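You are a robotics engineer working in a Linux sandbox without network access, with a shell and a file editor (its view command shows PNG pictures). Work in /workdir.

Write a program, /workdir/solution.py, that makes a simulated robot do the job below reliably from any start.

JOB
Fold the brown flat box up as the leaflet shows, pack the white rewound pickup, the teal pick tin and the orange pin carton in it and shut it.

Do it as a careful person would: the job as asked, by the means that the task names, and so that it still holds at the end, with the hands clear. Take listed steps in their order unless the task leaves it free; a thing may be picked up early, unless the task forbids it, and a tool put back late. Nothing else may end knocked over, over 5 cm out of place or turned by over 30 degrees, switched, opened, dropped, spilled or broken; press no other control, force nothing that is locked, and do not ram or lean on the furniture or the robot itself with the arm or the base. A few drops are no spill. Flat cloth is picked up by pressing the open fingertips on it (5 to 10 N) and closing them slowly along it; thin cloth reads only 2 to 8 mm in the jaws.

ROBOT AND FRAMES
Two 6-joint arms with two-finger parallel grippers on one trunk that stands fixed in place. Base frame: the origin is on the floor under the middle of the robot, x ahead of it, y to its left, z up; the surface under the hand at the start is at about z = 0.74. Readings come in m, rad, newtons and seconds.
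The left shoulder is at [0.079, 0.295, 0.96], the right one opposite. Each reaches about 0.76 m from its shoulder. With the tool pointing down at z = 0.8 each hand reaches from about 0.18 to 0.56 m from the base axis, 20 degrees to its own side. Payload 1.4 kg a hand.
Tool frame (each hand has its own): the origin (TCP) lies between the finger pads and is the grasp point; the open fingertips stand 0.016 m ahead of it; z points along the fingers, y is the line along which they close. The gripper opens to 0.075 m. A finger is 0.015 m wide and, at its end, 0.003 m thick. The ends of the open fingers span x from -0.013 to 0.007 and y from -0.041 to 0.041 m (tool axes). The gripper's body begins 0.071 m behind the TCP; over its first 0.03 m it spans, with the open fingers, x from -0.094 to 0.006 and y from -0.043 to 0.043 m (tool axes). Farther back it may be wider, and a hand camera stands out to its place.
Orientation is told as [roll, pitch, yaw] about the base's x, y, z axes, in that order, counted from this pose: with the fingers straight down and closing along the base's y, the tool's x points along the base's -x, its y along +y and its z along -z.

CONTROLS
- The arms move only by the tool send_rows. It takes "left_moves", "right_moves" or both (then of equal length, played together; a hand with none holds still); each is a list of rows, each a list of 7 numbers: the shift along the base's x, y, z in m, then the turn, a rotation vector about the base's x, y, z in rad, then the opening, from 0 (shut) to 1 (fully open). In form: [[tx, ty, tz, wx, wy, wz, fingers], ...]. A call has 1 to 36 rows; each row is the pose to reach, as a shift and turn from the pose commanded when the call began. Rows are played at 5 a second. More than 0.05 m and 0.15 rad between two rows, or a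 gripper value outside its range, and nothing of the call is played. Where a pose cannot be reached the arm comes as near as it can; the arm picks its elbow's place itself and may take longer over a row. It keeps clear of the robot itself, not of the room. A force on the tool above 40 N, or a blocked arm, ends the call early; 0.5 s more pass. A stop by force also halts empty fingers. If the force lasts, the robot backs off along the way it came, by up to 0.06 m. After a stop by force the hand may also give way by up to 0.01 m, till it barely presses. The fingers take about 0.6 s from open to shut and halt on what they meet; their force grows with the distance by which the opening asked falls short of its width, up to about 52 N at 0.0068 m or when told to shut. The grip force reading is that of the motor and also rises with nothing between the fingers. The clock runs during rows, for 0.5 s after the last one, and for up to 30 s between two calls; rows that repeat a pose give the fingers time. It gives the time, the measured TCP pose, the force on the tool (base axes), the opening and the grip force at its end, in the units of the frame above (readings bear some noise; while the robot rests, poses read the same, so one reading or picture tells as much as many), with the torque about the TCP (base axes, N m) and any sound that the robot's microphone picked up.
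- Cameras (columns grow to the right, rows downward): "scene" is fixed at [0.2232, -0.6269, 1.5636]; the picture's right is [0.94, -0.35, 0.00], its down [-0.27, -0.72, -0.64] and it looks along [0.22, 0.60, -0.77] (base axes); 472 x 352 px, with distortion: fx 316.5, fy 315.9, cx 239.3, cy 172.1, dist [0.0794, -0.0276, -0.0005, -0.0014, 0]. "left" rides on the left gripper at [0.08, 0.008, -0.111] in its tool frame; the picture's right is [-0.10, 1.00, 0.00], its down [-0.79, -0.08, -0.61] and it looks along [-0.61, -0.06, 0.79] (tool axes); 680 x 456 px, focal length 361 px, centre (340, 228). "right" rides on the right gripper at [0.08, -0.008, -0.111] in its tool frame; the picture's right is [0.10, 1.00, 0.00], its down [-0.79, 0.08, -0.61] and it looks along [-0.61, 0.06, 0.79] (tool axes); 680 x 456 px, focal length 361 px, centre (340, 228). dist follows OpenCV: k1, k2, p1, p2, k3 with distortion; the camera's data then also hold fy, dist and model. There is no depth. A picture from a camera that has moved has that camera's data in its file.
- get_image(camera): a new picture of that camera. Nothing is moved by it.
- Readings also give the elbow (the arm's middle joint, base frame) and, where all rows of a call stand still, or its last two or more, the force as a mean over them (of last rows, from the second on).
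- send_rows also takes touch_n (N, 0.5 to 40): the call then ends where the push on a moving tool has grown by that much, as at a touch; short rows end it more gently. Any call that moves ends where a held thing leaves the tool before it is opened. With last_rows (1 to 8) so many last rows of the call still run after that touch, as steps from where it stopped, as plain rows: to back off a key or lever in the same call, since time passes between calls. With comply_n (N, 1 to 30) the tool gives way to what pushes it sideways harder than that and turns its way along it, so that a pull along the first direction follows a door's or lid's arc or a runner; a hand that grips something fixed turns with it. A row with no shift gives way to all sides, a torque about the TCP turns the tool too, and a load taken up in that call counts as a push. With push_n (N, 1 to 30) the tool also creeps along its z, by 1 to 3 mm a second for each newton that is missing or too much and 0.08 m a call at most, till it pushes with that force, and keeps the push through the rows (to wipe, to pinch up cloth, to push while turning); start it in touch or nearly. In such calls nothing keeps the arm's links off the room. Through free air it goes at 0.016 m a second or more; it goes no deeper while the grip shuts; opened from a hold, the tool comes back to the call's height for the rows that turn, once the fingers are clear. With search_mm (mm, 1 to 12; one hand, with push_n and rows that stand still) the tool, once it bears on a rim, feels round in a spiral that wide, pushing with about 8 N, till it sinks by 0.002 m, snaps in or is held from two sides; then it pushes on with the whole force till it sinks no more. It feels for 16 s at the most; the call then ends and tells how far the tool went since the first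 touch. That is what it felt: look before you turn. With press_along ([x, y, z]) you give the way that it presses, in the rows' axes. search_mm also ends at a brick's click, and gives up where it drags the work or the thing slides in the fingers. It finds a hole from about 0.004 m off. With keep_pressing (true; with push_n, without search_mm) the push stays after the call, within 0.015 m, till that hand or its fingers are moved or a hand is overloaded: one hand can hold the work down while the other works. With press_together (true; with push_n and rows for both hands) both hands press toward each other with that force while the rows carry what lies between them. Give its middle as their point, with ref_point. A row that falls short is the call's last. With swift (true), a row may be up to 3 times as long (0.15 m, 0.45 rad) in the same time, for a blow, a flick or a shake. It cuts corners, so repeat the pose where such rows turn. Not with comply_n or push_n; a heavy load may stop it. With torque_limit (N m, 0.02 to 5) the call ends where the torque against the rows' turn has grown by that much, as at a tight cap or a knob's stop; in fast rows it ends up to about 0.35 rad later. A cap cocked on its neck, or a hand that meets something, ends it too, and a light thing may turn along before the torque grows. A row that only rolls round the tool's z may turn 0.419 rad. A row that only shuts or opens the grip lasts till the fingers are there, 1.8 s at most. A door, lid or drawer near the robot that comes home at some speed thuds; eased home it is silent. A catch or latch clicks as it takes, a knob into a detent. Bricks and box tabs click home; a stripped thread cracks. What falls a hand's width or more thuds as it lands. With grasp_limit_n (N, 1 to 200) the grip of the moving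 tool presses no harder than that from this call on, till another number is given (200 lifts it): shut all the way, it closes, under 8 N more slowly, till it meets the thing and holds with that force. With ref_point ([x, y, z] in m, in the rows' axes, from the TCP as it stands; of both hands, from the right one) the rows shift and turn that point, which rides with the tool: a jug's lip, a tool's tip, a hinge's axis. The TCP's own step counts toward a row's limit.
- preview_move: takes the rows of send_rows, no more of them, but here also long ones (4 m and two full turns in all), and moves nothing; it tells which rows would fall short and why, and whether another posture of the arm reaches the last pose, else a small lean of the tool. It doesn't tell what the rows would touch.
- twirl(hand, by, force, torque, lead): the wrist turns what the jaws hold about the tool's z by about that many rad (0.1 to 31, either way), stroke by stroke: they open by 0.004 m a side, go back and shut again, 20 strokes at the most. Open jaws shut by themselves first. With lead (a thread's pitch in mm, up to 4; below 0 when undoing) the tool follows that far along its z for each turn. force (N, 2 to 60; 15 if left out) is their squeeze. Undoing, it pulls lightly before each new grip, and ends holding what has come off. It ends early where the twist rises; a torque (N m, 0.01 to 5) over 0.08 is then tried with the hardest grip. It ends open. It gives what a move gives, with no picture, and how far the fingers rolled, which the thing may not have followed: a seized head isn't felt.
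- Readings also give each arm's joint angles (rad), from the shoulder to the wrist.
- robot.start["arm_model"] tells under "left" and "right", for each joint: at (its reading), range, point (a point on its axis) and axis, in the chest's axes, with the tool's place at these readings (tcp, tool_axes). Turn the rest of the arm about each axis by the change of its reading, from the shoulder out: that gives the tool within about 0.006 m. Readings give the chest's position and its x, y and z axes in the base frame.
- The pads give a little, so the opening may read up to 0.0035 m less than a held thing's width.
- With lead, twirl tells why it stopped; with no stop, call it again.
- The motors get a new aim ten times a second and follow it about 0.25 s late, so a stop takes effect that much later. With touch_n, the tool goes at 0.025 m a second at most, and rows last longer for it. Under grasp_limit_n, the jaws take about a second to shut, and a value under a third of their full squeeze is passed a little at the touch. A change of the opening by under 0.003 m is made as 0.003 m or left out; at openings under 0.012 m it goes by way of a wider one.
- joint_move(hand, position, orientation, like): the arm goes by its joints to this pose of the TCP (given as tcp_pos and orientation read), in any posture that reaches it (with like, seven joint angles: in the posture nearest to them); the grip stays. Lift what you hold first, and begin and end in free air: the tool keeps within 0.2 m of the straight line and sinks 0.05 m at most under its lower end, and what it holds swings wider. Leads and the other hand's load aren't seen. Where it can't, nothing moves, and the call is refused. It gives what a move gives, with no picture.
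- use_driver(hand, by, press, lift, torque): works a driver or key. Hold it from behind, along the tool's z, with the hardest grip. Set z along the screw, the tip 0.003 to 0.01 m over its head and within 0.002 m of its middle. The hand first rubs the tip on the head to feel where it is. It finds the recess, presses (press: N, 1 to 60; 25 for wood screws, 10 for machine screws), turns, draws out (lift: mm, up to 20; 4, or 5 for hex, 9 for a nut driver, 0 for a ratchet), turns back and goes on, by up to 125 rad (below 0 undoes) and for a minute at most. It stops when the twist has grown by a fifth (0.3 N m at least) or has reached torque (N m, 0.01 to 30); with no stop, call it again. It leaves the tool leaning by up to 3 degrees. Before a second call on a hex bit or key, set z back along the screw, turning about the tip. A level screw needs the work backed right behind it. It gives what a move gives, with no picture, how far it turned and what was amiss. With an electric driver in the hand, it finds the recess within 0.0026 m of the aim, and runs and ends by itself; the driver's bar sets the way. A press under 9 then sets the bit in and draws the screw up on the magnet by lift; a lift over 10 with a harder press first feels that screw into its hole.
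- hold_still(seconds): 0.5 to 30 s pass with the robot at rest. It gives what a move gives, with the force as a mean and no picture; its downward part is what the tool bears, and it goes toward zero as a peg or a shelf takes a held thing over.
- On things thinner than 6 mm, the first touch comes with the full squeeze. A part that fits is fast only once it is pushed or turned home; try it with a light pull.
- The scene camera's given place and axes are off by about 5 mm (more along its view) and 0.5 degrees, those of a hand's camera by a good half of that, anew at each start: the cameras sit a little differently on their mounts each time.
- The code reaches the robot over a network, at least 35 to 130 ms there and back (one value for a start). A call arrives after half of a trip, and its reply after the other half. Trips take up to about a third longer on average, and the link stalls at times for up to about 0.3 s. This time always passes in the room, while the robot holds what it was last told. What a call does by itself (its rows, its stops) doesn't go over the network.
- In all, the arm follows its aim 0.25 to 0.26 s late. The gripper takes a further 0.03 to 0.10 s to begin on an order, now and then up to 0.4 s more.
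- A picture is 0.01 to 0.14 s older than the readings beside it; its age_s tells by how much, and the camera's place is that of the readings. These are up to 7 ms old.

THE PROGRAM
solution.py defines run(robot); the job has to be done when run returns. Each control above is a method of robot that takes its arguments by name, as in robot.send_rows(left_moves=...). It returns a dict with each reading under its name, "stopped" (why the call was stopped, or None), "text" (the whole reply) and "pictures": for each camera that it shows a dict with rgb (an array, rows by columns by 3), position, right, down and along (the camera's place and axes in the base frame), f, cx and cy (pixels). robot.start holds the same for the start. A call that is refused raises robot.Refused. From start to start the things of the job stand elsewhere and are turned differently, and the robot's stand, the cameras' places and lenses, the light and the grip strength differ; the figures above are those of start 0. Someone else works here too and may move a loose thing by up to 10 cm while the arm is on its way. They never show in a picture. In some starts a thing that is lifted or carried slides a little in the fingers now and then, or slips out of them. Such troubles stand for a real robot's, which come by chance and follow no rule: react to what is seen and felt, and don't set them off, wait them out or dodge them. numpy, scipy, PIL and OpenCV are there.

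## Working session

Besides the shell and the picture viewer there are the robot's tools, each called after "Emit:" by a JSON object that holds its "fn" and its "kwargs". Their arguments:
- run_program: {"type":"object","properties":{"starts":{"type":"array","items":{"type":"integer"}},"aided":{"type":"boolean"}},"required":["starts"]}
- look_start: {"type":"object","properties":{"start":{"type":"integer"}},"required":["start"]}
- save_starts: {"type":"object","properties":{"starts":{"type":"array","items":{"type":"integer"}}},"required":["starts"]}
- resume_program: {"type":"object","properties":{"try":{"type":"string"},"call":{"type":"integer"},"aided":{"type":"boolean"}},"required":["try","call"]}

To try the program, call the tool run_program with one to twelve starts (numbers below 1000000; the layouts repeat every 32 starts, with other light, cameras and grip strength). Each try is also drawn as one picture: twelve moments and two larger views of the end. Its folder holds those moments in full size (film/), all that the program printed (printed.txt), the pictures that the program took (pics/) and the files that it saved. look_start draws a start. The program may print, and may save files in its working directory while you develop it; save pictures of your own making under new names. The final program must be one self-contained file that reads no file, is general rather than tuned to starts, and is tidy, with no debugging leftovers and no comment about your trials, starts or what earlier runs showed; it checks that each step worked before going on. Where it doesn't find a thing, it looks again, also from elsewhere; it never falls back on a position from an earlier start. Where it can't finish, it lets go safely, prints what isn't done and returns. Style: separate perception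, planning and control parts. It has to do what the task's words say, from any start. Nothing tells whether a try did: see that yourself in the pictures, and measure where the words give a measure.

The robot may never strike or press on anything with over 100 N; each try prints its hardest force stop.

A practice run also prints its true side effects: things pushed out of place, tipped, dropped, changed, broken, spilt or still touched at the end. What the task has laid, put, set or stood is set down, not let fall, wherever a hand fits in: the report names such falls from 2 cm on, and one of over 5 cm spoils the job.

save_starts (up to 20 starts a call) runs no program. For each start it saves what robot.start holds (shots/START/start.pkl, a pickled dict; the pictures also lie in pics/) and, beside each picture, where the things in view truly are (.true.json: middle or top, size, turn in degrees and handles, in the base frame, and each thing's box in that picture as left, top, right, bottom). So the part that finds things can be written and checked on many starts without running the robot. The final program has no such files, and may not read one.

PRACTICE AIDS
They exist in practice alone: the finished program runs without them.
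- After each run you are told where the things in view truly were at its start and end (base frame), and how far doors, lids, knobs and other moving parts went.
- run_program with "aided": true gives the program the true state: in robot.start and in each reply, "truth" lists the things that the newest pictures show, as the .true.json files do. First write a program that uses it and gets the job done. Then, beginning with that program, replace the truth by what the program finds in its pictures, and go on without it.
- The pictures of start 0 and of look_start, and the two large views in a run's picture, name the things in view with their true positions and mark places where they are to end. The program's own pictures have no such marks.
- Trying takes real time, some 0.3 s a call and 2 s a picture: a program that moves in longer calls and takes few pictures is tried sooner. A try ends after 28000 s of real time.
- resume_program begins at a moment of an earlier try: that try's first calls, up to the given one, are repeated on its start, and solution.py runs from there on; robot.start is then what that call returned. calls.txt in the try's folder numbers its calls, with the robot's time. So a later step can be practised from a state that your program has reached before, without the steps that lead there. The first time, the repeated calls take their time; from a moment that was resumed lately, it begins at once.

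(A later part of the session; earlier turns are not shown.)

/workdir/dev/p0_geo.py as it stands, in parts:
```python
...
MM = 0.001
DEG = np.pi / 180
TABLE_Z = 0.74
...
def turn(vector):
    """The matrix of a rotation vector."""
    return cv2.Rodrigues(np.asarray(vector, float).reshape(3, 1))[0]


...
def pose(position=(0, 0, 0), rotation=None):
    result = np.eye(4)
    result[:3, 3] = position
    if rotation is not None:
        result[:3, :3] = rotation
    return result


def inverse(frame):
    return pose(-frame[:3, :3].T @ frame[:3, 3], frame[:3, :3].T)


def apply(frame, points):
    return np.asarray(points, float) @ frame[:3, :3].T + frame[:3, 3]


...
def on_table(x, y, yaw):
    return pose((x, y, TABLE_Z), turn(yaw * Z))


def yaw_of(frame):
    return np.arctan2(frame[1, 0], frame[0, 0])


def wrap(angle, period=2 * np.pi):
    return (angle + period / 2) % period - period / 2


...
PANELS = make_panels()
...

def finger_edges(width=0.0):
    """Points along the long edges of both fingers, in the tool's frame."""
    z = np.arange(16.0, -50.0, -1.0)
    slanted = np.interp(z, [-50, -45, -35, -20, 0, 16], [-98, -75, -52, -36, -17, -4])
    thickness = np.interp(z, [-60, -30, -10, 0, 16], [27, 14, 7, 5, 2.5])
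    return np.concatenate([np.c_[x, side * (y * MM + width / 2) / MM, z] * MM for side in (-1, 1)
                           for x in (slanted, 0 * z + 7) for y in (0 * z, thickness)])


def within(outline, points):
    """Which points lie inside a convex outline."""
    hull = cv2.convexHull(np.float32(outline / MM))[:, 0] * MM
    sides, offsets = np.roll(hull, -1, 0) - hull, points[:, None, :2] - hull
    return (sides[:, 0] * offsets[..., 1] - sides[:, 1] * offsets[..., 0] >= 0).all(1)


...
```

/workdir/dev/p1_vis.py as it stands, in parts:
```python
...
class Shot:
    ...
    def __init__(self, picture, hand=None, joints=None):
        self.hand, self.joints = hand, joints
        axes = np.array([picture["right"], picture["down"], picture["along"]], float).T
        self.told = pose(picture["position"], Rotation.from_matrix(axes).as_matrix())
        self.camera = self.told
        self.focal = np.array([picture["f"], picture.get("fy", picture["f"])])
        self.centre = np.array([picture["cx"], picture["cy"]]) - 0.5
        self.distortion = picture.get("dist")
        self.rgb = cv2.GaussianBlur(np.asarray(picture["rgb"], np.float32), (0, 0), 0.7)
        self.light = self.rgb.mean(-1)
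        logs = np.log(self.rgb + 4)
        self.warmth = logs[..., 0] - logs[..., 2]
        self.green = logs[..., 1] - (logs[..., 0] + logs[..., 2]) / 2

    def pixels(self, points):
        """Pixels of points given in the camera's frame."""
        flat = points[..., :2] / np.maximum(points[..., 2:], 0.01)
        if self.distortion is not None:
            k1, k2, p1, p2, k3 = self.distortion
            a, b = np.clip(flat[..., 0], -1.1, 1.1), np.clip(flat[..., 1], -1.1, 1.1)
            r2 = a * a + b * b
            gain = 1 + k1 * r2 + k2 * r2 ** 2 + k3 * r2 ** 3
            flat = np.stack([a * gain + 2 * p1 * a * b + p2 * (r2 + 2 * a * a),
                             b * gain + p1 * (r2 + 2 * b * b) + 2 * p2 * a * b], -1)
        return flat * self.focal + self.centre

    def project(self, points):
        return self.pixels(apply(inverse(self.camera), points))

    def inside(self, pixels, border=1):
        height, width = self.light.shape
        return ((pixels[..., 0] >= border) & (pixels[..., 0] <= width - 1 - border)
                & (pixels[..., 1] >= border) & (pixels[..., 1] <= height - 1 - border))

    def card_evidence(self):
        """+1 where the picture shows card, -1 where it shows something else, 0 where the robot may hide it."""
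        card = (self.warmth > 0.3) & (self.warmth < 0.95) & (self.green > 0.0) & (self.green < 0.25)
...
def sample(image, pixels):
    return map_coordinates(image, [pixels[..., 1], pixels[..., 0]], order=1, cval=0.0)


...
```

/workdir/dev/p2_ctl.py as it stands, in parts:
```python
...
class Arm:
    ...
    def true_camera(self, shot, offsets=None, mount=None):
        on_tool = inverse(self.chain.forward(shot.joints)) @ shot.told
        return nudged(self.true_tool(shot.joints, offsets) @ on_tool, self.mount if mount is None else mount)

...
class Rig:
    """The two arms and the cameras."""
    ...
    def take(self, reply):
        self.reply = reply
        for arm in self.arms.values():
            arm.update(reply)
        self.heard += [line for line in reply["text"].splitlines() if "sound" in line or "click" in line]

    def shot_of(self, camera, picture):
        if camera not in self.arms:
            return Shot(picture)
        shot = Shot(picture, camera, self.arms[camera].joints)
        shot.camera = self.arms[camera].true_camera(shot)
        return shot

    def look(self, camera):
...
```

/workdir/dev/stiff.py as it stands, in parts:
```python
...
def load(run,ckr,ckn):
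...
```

View /workdir/tmp/m.png

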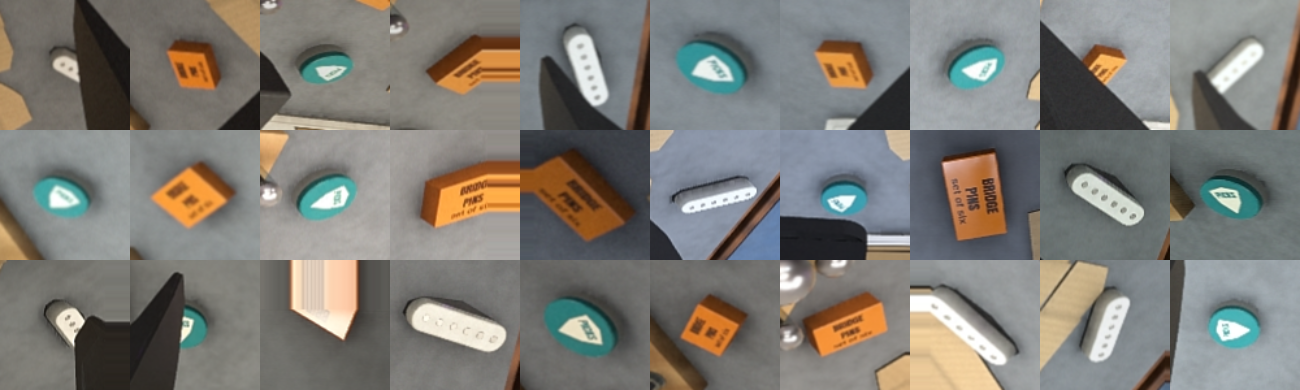

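```bash
cd /workdir; python3 - <<'E'
s=open('dev/p0_geo.py').read()
s=s.replace('''def finger_edges(''','''class Item:
    """A thing to pack, as a prism (mm): its outline, and the heights between which it shows its colour."""

    def __init__(self, length, width, rounding, coloured):
        angles = np.arange(0.5, 24) * np.pi / 12
        rim = np.c_[np.cos(angles), np.sin(angles)]
        self.length, self.width = length, width
        self.outline = (np.sign(rim) * [length / 2 - rounding, width / 2 - rounding] + rounding * rim) * MM
        self.coloured = np.concatenate([np.c_[self.outline, np.full(24, height * MM)] for height in coloured])


ITEMS = {"pickup": Item(70, 18, 9, (13, 16)), "tin": Item(48, 48, 24, (10, 16)), "carton": Item(50, 34, 0, (0, 17))}


def finger_edges(''',1)
s=s.replace('''def within(outline''','''def block(low, high, spacing):
    """Points all over the faces of a block (mm)."""
    axes = [np.linspace(a, b, max(2, int((b - a) / spacing) + 1)) for a, b in zip(low, high)]
    points = np.stack(np.meshgrid(*axes), -1).reshape(-1, 3)
    return points[((points == low) | (points == high)).any(1)] * MM


GRIPPER_BODY = block((-94, -55, -101), (6, 55, -71), 10)
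WRIST_AND_CAMERA = np.r_[block((-74, -30, -260), (-14, 30, -101), 12), block((-14, -15, -150), (80, 15, -125), 12),
                         apply(pose((0.08, 0, -0.111), turn(-0.66 * Y)), block((-21, -29, -23), (21, 29, 3), 8))]


def hand_points(width):
    """Points all over a hand, in the tool's frame."""
    half = width / MM / 2 + 27
    return np.r_[finger_edges(width)[::3], block((-98, -half, -71), (7, half, -50), 10), GRIPPER_BODY, WRIST_AND_CAMERA]


def within(outline''',1)
open('dev/p0_geo.py','w').write(s)

s=open('dev/p1_vis.py').read()
s=s.replace('''        self.green = logs[..., 1] - (logs[..., 0] + logs[..., 2]) / 2
''','''        self.green = logs[..., 1] - (logs[..., 0] + logs[..., 2]) / 2
        self.hidden = np.zeros(self.light.shape, np.uint8)

    def hide_gripper(self, tool, width):
        """Marks the part of the picture that the camera's own gripper covers."""
        fingers = finger_edges(width)
        for part in (fingers[fingers[:, 1] <= 0], fingers[fingers[:, 1] >= 0], GRIPPER_BODY):
            pixels = self.pixels(apply(inverse(self.told) @ tool, part))
            cv2.fillConvexPoly(self.hidden, cv2.convexHull(np.int32(np.clip(pixels, -2000, 2000))), 1)
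        self.hidden = cv2.dilate(self.hidden, np.ones((11, 11), np.uint8))

    def tints(self):
        """Warmth, green and lightness, each against that of the grey mat."""
        grey = ((np.abs(self.warmth) < 0.27) & (np.abs(self.green) < 0.07) & (self.light > 70) & (self.light < 185)
                & (self.hidden == 0))
        warmth, green, light = (np.median(image[grey]) if grey.any() else usual
                                for image, usual in ((self.warmth, 0), (self.green, 0), (self.light, 120)))
        return self.warmth - warmth, self.green - green, self.light / light

    def on_level(self, pixel, height):
        """The point at a height that a pixel of an undistorted picture shows."""
        ray = self.camera[:3, :3] @ [*((pixel - self.centre) / self.focal), 1.0]
        return self.camera[:3, 3] + ray * (height - self.camera[2, 3]) / min(ray[2], -1e-3)
''',1)
s=s.rstrip()+'''


class Sighting:
    """An item's pose on the table, fitted to the outline of a patch of its colour."""

    DIRECTIONS = np.array([(np.cos(angle), np.sin(angle)) for angle in np.arange(24) * np.pi / 12])

    def __init__(self, shot, item, pixels, level):
        middle = shot.on_level(pixels.mean(0), level + item.coloured[:, 2].mean())
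        scale = np.linalg.norm(middle - shot.camera[:3, 3]) / shot.focal[0]
        reach = (pixels @ self.DIRECTIONS.T).max(0) + 0.5

        def placed(x):
            return pose((*(middle[:2] + 0.02 * x[:2]), level), turn(x[2] * Z))

        def residuals(x):
            return (shot.project(apply(placed(x), item.coloured)) @ self.DIRECTIONS.T).max(0) - reach

        yaw = min(np.arange(0, 180, 15) * DEG, key=lambda yaw: np.sum(residuals(np.array([0, 0, yaw])) ** 2))
        solution = least_squares(residuals, [0, 0, yaw], max_nfev=20)
        self.pose = placed(solution.x)
        self.doubt = (np.sqrt(np.mean(solution.fun ** 2)) + 0.5) * scale


def sight(shot, name, level=TABLE_Z):
    """Every patch in a hand's picture that looks like an item and is seen whole."""
    warmth, green, light = shot.tints()
    item = ITEMS[name]
    mask = {"pickup": (light > 1.42) & (np.abs(warmth) < 0.25) & (np.abs(green) < 0.08),
            "tin": (warmth < -0.3) & (green > 0.17),
            "carton": (warmth > 1.02) & (light > 0.3)}[name]
    mask = cv2.morphologyEx(np.uint8(mask), cv2.MORPH_OPEN, np.ones((3, 3), np.uint8))
    mask = cv2.morphologyEx(mask, cv2.MORPH_CLOSE, np.ones((5, 5), np.uint8))
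    sightings = []
    for contour in cv2.findContours(mask, cv2.RETR_EXTERNAL, cv2.CHAIN_APPROX_NONE)[0]:
        pixels = contour[:, 0]
        if not 150 < cv2.contourArea(contour) < 40000 or shot.hidden[pixels[:, 1], pixels[:, 0]].any():
            continue
        if shot.inside(pixels, 3).all():
            sightings.append(Sighting(shot, item, pixels.astype(float), level))
    return [sighting for sighting in sightings if sighting.doubt < 3.2 * MM]


class Table:
    """Where the table is bare or bears only the flat blank, and where its near edge runs."""

    CELL = 4 * MM
    CORNER = np.array([0.0, -0.6])

    def __init__(self, shots, box):
        xs, ys = np.meshgrid(np.arange(225), np.arange(300), indexing="ij")
        ground = np.dstack([np.dstack([xs, ys]) * self.CELL + self.CORNER, np.full(xs.shape, TABLE_Z)])
        bare, seen = np.zeros((2, *xs.shape))
        for shot in shots:
            warmth, green, light = shot.tints()
            mat = (np.abs(warmth) < 0.15) & (np.abs(green) < 0.06) & (light > 0.55) & (light < 1.3)
            pixels = shot.project(ground)
            shown = sample(np.float32(shot.hidden == 0), pixels) * (apply(inverse(shot.camera), ground)[..., 2] > 0.05)
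            bare += shown * sample(np.float32(mat), pixels)
            seen += shown
        blank = np.zeros(xs.shape, np.uint8)
        for panel in PANELS.values():
            cv2.fillPoly(blank, [self.cells(apply(box, np.c_[panel.outline, panel.outline[:, 0] * 0]))[:, ::-1]], 1)
        blank = cv2.dilate(blank, np.ones((5, 5), np.uint8)) > 0
        free = cv2.morphologyEx(np.uint8((bare > 0.45 * seen + 0.1) | blank), cv2.MORPH_OPEN, np.ones((5, 5), np.uint8))
        labels = cv2.connectedComponents(free, connectivity=4)[1]
        free = labels == labels[tuple(self.cells(box[:3, 3]))]
        mat = free & ~blank
        columns = mat.any(0) & (np.abs(ground[0, :, 1] - box[1, 3]) < 0.3)
        self.edge = self.CORNER[0] + np.percentile(mat.argmax(0)[columns], 30) * self.CELL
        self.taken = ~free & (ground[..., 0] > self.edge + 0.02)

    def cells(self, points):
        return np.clip(np.round((points[..., :2] - self.CORNER) / self.CELL), 0, (224, 299)).astype(np.int32)


'''
open('dev/p1_vis.py','w').write(s)
s=open('dev/p2_ctl.py').read()
s=s.replace('''        shot.camera = self.arms[camera].true_camera(shot)
''','''        shot.camera = self.arms[camera].true_camera(shot)
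        shot.hide_gripper(self.arms[camera].read, self.arms[camera].width)
''',1)
open('dev/p2_ctl.py','w').write(s)
s=open('dev/h.py').read()
s+='''
def logged_shots(run,ckname='cal'):
    log=pickle.load(open(f'/workdir/runs/{run}/log.pkl','rb')); d=pickle.load(open(f'/workdir/runs/{run}/ck_{ckname}.pkl','rb'))
    rig=Rig.__new__(Rig); rig.arms=d['arms']; rig.heard=[]; out=[]
    for n,k,o in log[1:]:
        if n=='get_image':
            if k['camera']!='scene': out.append(rig.shot_of(k['camera'],o['pictures'][k['camera']]))
        elif 'left_tcp_pos' in o: rig.take(o)
    return rig,out,d['extra']['B']
'''
open('dev/h.py','w').write(s)
E
cat > tmp/it.py <<'E'
import sys; sys.path.insert(0,'/workdir/dev')
from h import *
L=pickle.load(open('tmp/layouts.pkl','rb')); FULL={'pickup':'white rewound pickup','tin':'teal pick tin','carton':'orange pin carton'}
ims=[]
for k in range(8):
    rig,shots,B=logged_shots(f'056_start{k}'); t=L[k]['brown flat box']; TB=on_table(*t['centre'][:2],t['yaw']*DEG); G=TB@inverse(B)
    t0=time.time()
    for n in ITEMS:
        t=L[k][FULL[n]]; S=[x for s in shots for x in sight(s,n)]
        print(k,n,' '.join(f"({e[0]:.0f},{e[1]:.0f},{wrap(yaw_of(G@x.pose)-t['yaw']*DEG,np.pi)/DEG*(n!='tin'):.0f}|{x.doubt*1000:.1f})" for x in S for e in [((G@x.pose)[:2,3]-t['centre'][:2])*1000]))
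    T=Table(shots,B); print('edge',T.edge,round(time.time()-t0,1)); im=np.uint8(T.taken[::-1,::-1]*200); im[224-int(T.edge/T.CELL)]=100; ims.append(im)
cv2.imwrite('tmp/m.png',np.vstack([np.hstack(ims[i:i+4]) for i in (0,4)]))
s=shots[0]; im=s.rgb[...,::-1].copy(); im[s.hidden>0]+=50; cv2.imwrite('tmp/m2.png',im)
E
python3 tmp/it.py
```

```text
0 pickup (4,-2,-1|1.1) (3,-2,-1|1.8) (4,-1,-1|1.4) (123,378,47|2.2) (5,0,-1|1.3) (6,1,-1|1.2)
0 tin (0,-2,0|1.0) (-0,-3,0|1.1) (1,-1,-0|0.9) (-0,-1,-0|1.1) (-1,-1,0|0.9)
0 carton (1,-1,-3|2.8) (1,-3,-5|2.7) (2,-1,-1|2.5) (1,-1,0|3.0) (1,-1,-1|2.7) (-1,-0,-1|2.6) (-1,-0,-0|2.1)
edge 0.316 0.6
1 pickup (1,-2,-1|1.2) (1,-1,-0|1.2) (1,-2,-1|1.2) (1,-1,-0|1.5) (159,338,74|1.9) (3,2,1|1.3) (2,-1,-1|1.0) (-1,-1,-0|1.6)
1 tin (2,-1,0|0.9) (1,-2,0|1.0) (1,-0,0|0.7) (-2,2,-0|1.3) (0,0,0|0.8) (0,-0,-0|0.9)
1 carton 
edge 0.264 0.6
2 pickup (264,-390,-44|2.0) (4,-1,-1|1.1) (3,-0,-0|1.6) (5,2,0|1.4)
2 tin (0,-1,-0|0.9) (1,0,-0|0.8) (1,0,-0|0.9) (-1,-1,-0|0.8)
2 carton (-0,-1,-2|3.1) (0,-4,-1|1.9) (-1,1,-3|2.8)
edge 0.308 0.5
3 pickup (-2,0,2|1.1) (-1,2,1|1.2) (-2,1,1|1.2) (1,4,1|1.2) (-1,0,1|1.2)
3 tin (4,1,-0|1.0) (3,1,0|1.2) (3,2,0|0.8) (2,2,0|1.1) (5,1,0|1.0)
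3 carton (5,-2,1|2.8) (4,-2,1|2.7) (3,-0,2|2.8)
edge 0.264 0.5
4 pickup (3,3,-0|1.2) (3,4,1|1.5) (1,3,1|1.8) (5,6,2|1.5) (5,4,0|1.4)
4 tin (4,-2,0|1.1) (1,-1,0|1.4) (4,1,-0|0.9) (1,1,0|0.9) (3,-1,-0|1.0)
4 carton (4,-2,0|3.1) (1,0,1|2.6)
edge 0.20800000000000002 0.5
5 pickup (0,2,-0|1.6) (4,4,0|1.5) (-0,3,-0|1.6) (1,5,0|1.4) (1,2,0|1.6)
5 tin (1,-2,0|0.9) (-0,-1,-0|1.1) (1,-1,0|0.8) (-1,0,0|1.5) (0,-0,-0|0.9) (1,-1,-0|0.8)
5 carton 
edge 0.212 0.7
6 pickup (1,2,1|1.4) (2,3,2|1.3) (1,4,1|1.5) (3,9,3|1.5)
6 tin (2,-1,0|1.0) (2,-3,-0|1.0) (2,0,0|1.0) (1,0,-0|1.0) (2,0,0|0.8)
6 carton (2,-4,1|2.7) (3,-1,0|2.3) (2,-1,0|2.5) (2,-2,1|2.3)
edge 0.256 0.6
7 pickup (1,-2,-0|1.5) (2,-1,0|1.2) (201,391,-56|2.1) (2,-0,2|1.5) (2,2,-1|1.8)
7 tin (-1,-1,-0|1.2) (-1,-2,0|1.5) (1,-1,-0|1.0) (-1,-1,0|1.1) (-0,-3,-0|1.2)
7 carton 
edge 0.308 0.6[ WARN:0@6.567] global loadsave.cpp:1063 imwrite_ Unsupported depth image for selected encoder is fallbacked to CV_8U.
```

View /workdir/tmp/m.png

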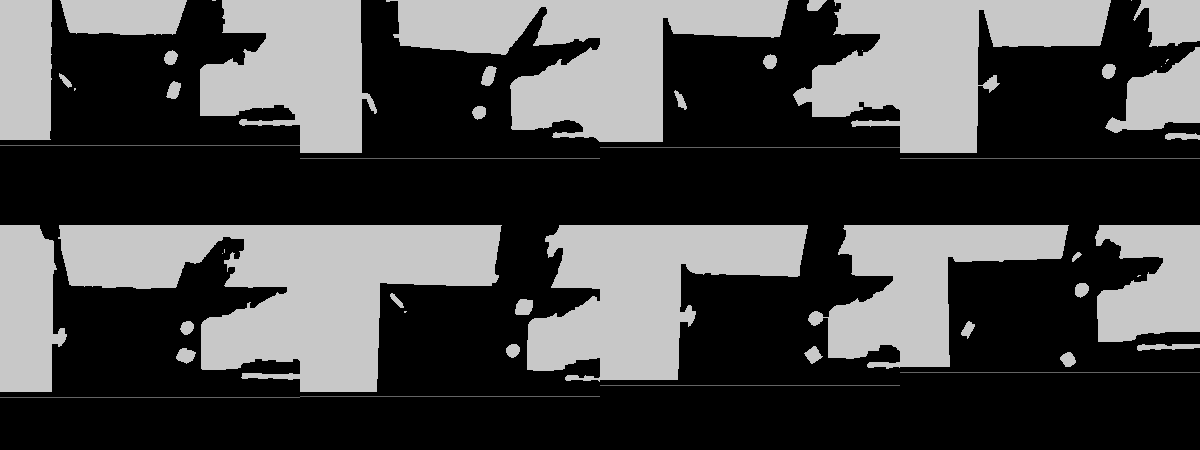

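View /workdir/tmp/m2.png

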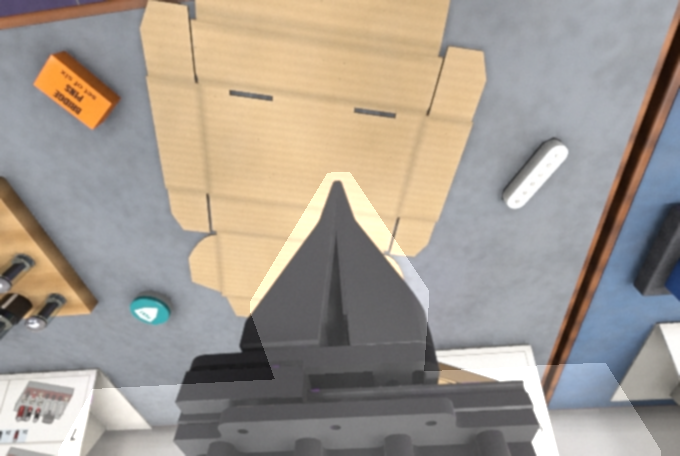

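```bash
cd /workdir; cat > tmp/it2.py <<'E'
import sys; sys.path.insert(0,'/workdir/dev')
from h import *
L=pickle.load(open('tmp/layouts.pkl','rb'))
ims=[]
for k in (0,1,5,7):
    rig,shots,B=logged_shots(f'056_start{k}'); t=L[k]['brown flat box']; TB=on_table(*t['centre'][:2],t['yaw']*DEG); G=B@inverse(TB)
    t=L[k]['orange pin carton']; P=G@on_table(*t['centre'][:2],t['yaw']*DEG); n=0
    for s in shots:
        c=s.project(P[:3,3])
        if not s.inside(c,40) or s.hidden[int(c[1]),int(c[0])] or n>=4: continue
        w,g,l=s.tints(); m=(w>1.02)&(l>.3); n+=1
        im=s.rgb[...,::-1].astype(np.uint8).copy(); im=cv2.resize(im,None,fx=2,fy=2)
        for cont in cv2.findContours(np.uint8(m),0,1)[0]: cv2.polylines(im,[cont*2],1,(255,0,0))
        for p in s.project(apply(P,ITEMS['carton'].coloured)): cv2.circle(im,(int(p[0]*2),int(p[1]*2)),1,(0,255,0))
        ims.append(cv2.getRectSubPix(im,(240,200),tuple(c*2)))
while len(ims)%4: ims.append(ims[0]*0)
cv2.imwrite('tmp/m.png',np.vstack([np.hstack(ims[i:i+4]) for i in range(0,len(ims),4)]))
E
python3 tmp/it2.py
```

```text
(no output)
```

View /workdir/tmp/m.png

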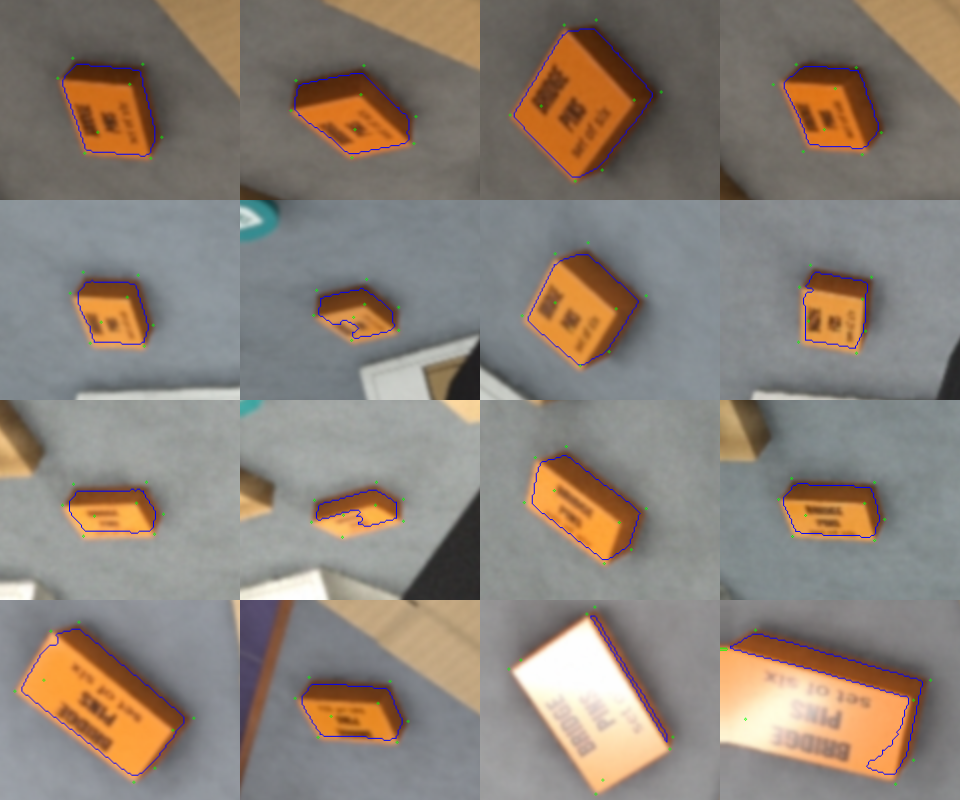

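```bash
cd /workdir; python3 - <<'E'
s=open('dev/p1_vis.py').read()
a=s.index('class Sighting'); b=s.index('class Table')
s=s[:a]+'''class Sighting:
    """An item's pose on the table, fitted to the outline of a patch of its colour."""

    DIRECTIONS = np.array([(np.cos(angle), np.sin(angle)) for angle in np.arange(24) * np.pi / 12])

    def __init__(self, shot, item, pixels, level):
        middle = shot.on_level(pixels.mean(0), level + item.coloured[:, 2].mean())
        scale = np.linalg.norm(middle - shot.camera[:3, 3]) / shot.focal[0]
        reach = (pixels @ self.DIRECTIONS.T).max(0) + 0.5

        def placed(x):
            return pose((*(middle[:2] + 0.02 * x[:2]), level), turn(x[2] * Z))

        def residuals(x):
            errors = (shot.project(apply(placed(x), item.coloured)) @ self.DIRECTIONS.T).max(0) - reach
            return errors - np.clip(errors.mean(), -1.5, 1.5)

        yaw = min(np.arange(0, 180, 15) * DEG, key=lambda yaw: np.sum(residuals(np.array([0, 0, yaw])) ** 2))
        solution = least_squares(residuals, [0, 0, yaw], max_nfev=20)
        self.pose = placed(solution.x)
        self.doubt = (np.sqrt(np.mean(solution.fun ** 2)) + 0.5) * scale


def colour_masks(shot, name):
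    """The pixels that surely have an item's colour, and masks that may each hold the whole of it."""
    warmth, green, light = shot.tints()
    if name == "pickup":
        white = (light > 1.42) & (np.abs(warmth) < 0.25) & (np.abs(green) < 0.08)
        return white, [white, white & (light > 1.6)]
    if name == "tin":
        teal = (warmth < -0.3) & (green > 0.17)
        return teal, [teal]
    red = (warmth / 2 - green > 0.33) & (light > 0.3)
    return red & (warmth > 0.9), [red, (warmth > 0.45) | (light > 1.55)]


def sight(shot, name, level=TABLE_Z):
    """Every patch in a hand's picture that looks like an item and is seen whole."""
    sure, masks = colour_masks(shot, name)
    sightings = []
    for mask in masks:
        mask = cv2.morphologyEx(np.uint8(mask), cv2.MORPH_OPEN, np.ones((3, 3), np.uint8))
        mask = cv2.morphologyEx(mask, cv2.MORPH_CLOSE, np.ones((5, 5), np.uint8))
        for contour in cv2.findContours(mask, cv2.RETR_EXTERNAL, cv2.CHAIN_APPROX_NONE)[0]:
            pixels = contour[:, 0]
            whole = shot.inside(pixels, 3).all() and not shot.hidden[pixels[:, 1], pixels[:, 0]].any()
            if whole and 150 < cv2.contourArea(contour) < 40000:
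                patch = cv2.fillPoly(np.zeros_like(mask), [contour], 1) > 0
                if sure[patch].mean() > 0.04:
                    sightings.append(Sighting(shot, ITEMS[name], pixels.astype(float), level))
    return [sighting for sighting in sightings if sighting.doubt < 2.2 * MM]


'''+s[b:]
s=s.replace('''        fingers = finger_edges(width)
        for part in (fingers[fingers[:, 1] <= 0], fingers[fingers[:, 1] >= 0], GRIPPER_BODY):
''','''        fingers = finger_edges(width)
        finger = np.r_[fingers[len(fingers) // 2:], np.array([(7, 27, -45), (7, 27, -71), (7, 0, -71)]) * MM + width / 2 * Y]
        for part in (finger, finger * [1, -1, 1], GRIPPER_BODY):
''')
open('dev/p1_vis.py','w').write(s)
E
sed -i 's/for x in S for e/for x in sorted(S,key=lambda x:x.doubt)[:7] for e/' tmp/it.py; python3 tmp/it.py 2>&1 | grep -v "tin\|WARN"
```

```text
0 pickup (4,-2,-0|0.9) (5,0,-1|0.9) (4,-2,-1|1.0) (4,0,-1|1.0) (3,-3,-0|1.0) (4,-2,-1|1.0) (6,1,-1|1.0)
0 carton (-1,-0,-1|0.9) (-1,-0,-1|0.9) (2,-1,-0|0.9) (0,-2,-1|1.0) (1,-1,-1|1.0) (1,-1,-0|1.0) (0,-2,-1|1.0)
edge 0.316 0.8
1 pickup (1,-2,0|0.7) (1,-1,-0|0.7) (1,-2,-1|0.8) (2,-1,-0|0.8) (1,-2,-0|0.8) (2,-1,-1|0.8) (3,2,-0|0.8)
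1 carton (1,0,2|1.0) (4,-1,1|1.1) (4,-4,-1|1.1) (3,-0,1|1.1) (2,-1,0|1.2) (0,0,2|1.2) (2,-1,0|1.3)
edge 0.264 0.9
2 pickup (4,-1,-1|0.7) (4,-1,-1|0.8) (5,2,-1|1.0) (5,2,-1|1.0) (3,-0,-1|1.3) (3,0,-1|1.3)
2 carton (-1,0,-1|1.0) (-1,0,-1|1.1) (-1,-1,-1|1.4) (-0,-4,-1|1.5) (-0,-1,-0|1.5)
edge 0.308 0.7
3 pickup (-1,0,1|1.1) (-2,0,2|1.1) (-1,2,1|1.1) (-2,0,2|1.2) (-1,0,1|1.2) (-1,2,2|1.2) (-2,1,1|1.2)
3 carton (3,-0,2|0.9) (3,-0,2|1.0) (4,-2,1|1.1) (4,-1,0|1.1) (4,-2,1|1.7)
edge 0.264 0.7
4 pickup (3,3,-0|0.9) (3,3,-1|1.0) (4,6,-0|1.0) (3,3,-1|1.0) (3,3,-0|1.0) (4,6,-0|1.1) (5,4,-0|1.1)
4 carton (1,0,1|0.9) (1,0,1|1.0) (4,-2,2|1.1) (1,-1,-0|1.1) (1,-1,0|1.2) (4,-2,-1|1.2)
edge 0.20800000000000002 0.7
5 pickup (1,5,0|1.1) (1,2,1|1.1) (0,2,1|1.2) (2,2,1|1.2) (1,5,1|1.2) (3,3,1|1.2) (4,3,1|1.2)
5 carton (1,-1,1|1.2) (2,-0,2|1.2) (2,-2,2|1.2) (1,0,1|1.3) (-0,-0,1|1.4) (1,-1,1|1.4) (4,-2,4|1.4)
edge 0.212 0.7
6 pickup (1,2,0|1.1) (3,9,1|1.1) (1,4,0|1.2) (2,3,1|1.2) (2,9,1|1.2) (1,4,-0|1.2) (3,4,1|1.3)
6 carton (2,-1,-1|1.0) (2,-4,1|1.1) (2,-1,-2|1.1) (2,-1,-1|1.2) (2,-4,0|1.2) (2,-1,-1|1.3) (2,-2,-0|1.4)
edge 0.256 0.7
7 pickup (2,-0,0|0.9) (1,-2,-1|0.9) (1,-2,-1|0.9) (2,-2,-1|1.0) (201,391,-55|2.1)
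7 carton (-2,1,-1|0.8) (0,-2,0|1.1) (0,-1,-1|1.2) (0,1,0|1.2) (-0,-1,0|1.2) (-0,-0,0|1.2)
edge 0.308 0.6
```

```bash
cd /workdir; python3 - <<'E'
import json,glob,numpy as np,pickle
O={}
for k in range(32):
    xs=[]
    for f in glob.glob(f'shots/{k}/pics/*.true.json'):
        for t in json.load(open(f))['things']:
            c=t.get('centre')
            if t['name']=='valve block': xs.append((c[0]-.062,c[1]+.026))
            if t['name']=='rectifier valve': xs.append((c[0],c[1]+.052))
    O[k]=np.round(xs[0],3) if xs else None
print({k:None if v is None else v.tolist() for k,v in O.items()}); pickle.dump(O,open('tmp/offsets.pkl','wb'))
E
```

```text
{0: [0.458, -0.229], 1: [0.408, -0.279], 2: None, 3: [0.408, -0.329], 4: [0.358, -0.229], 5: [0.358, -0.329], 6: [0.408, -0.329], 7: [0.458, -0.229], 8: None, 9: [0.458, -0.279], 10: [0.458, -0.279], 11: [0.408, -0.279], 12: None, 13: [0.408, -0.229], 14: None, 15: [0.408, -0.279], 16: [0.408, -0.429], 17: None, 18: None, 19: [0.408, -0.279], 20: [0.308, -0.229], 21: [0.458, -0.329], 22: [0.458, -0.429], 23: None, 24: [0.308, -0.229], 25: [0.408, -0.329], 26: [0.408, -0.229], 27: None, 28: [0.358, -0.329], 29: [0.408, -0.329], 30: None, 31: [0.358, -0.429]}
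```

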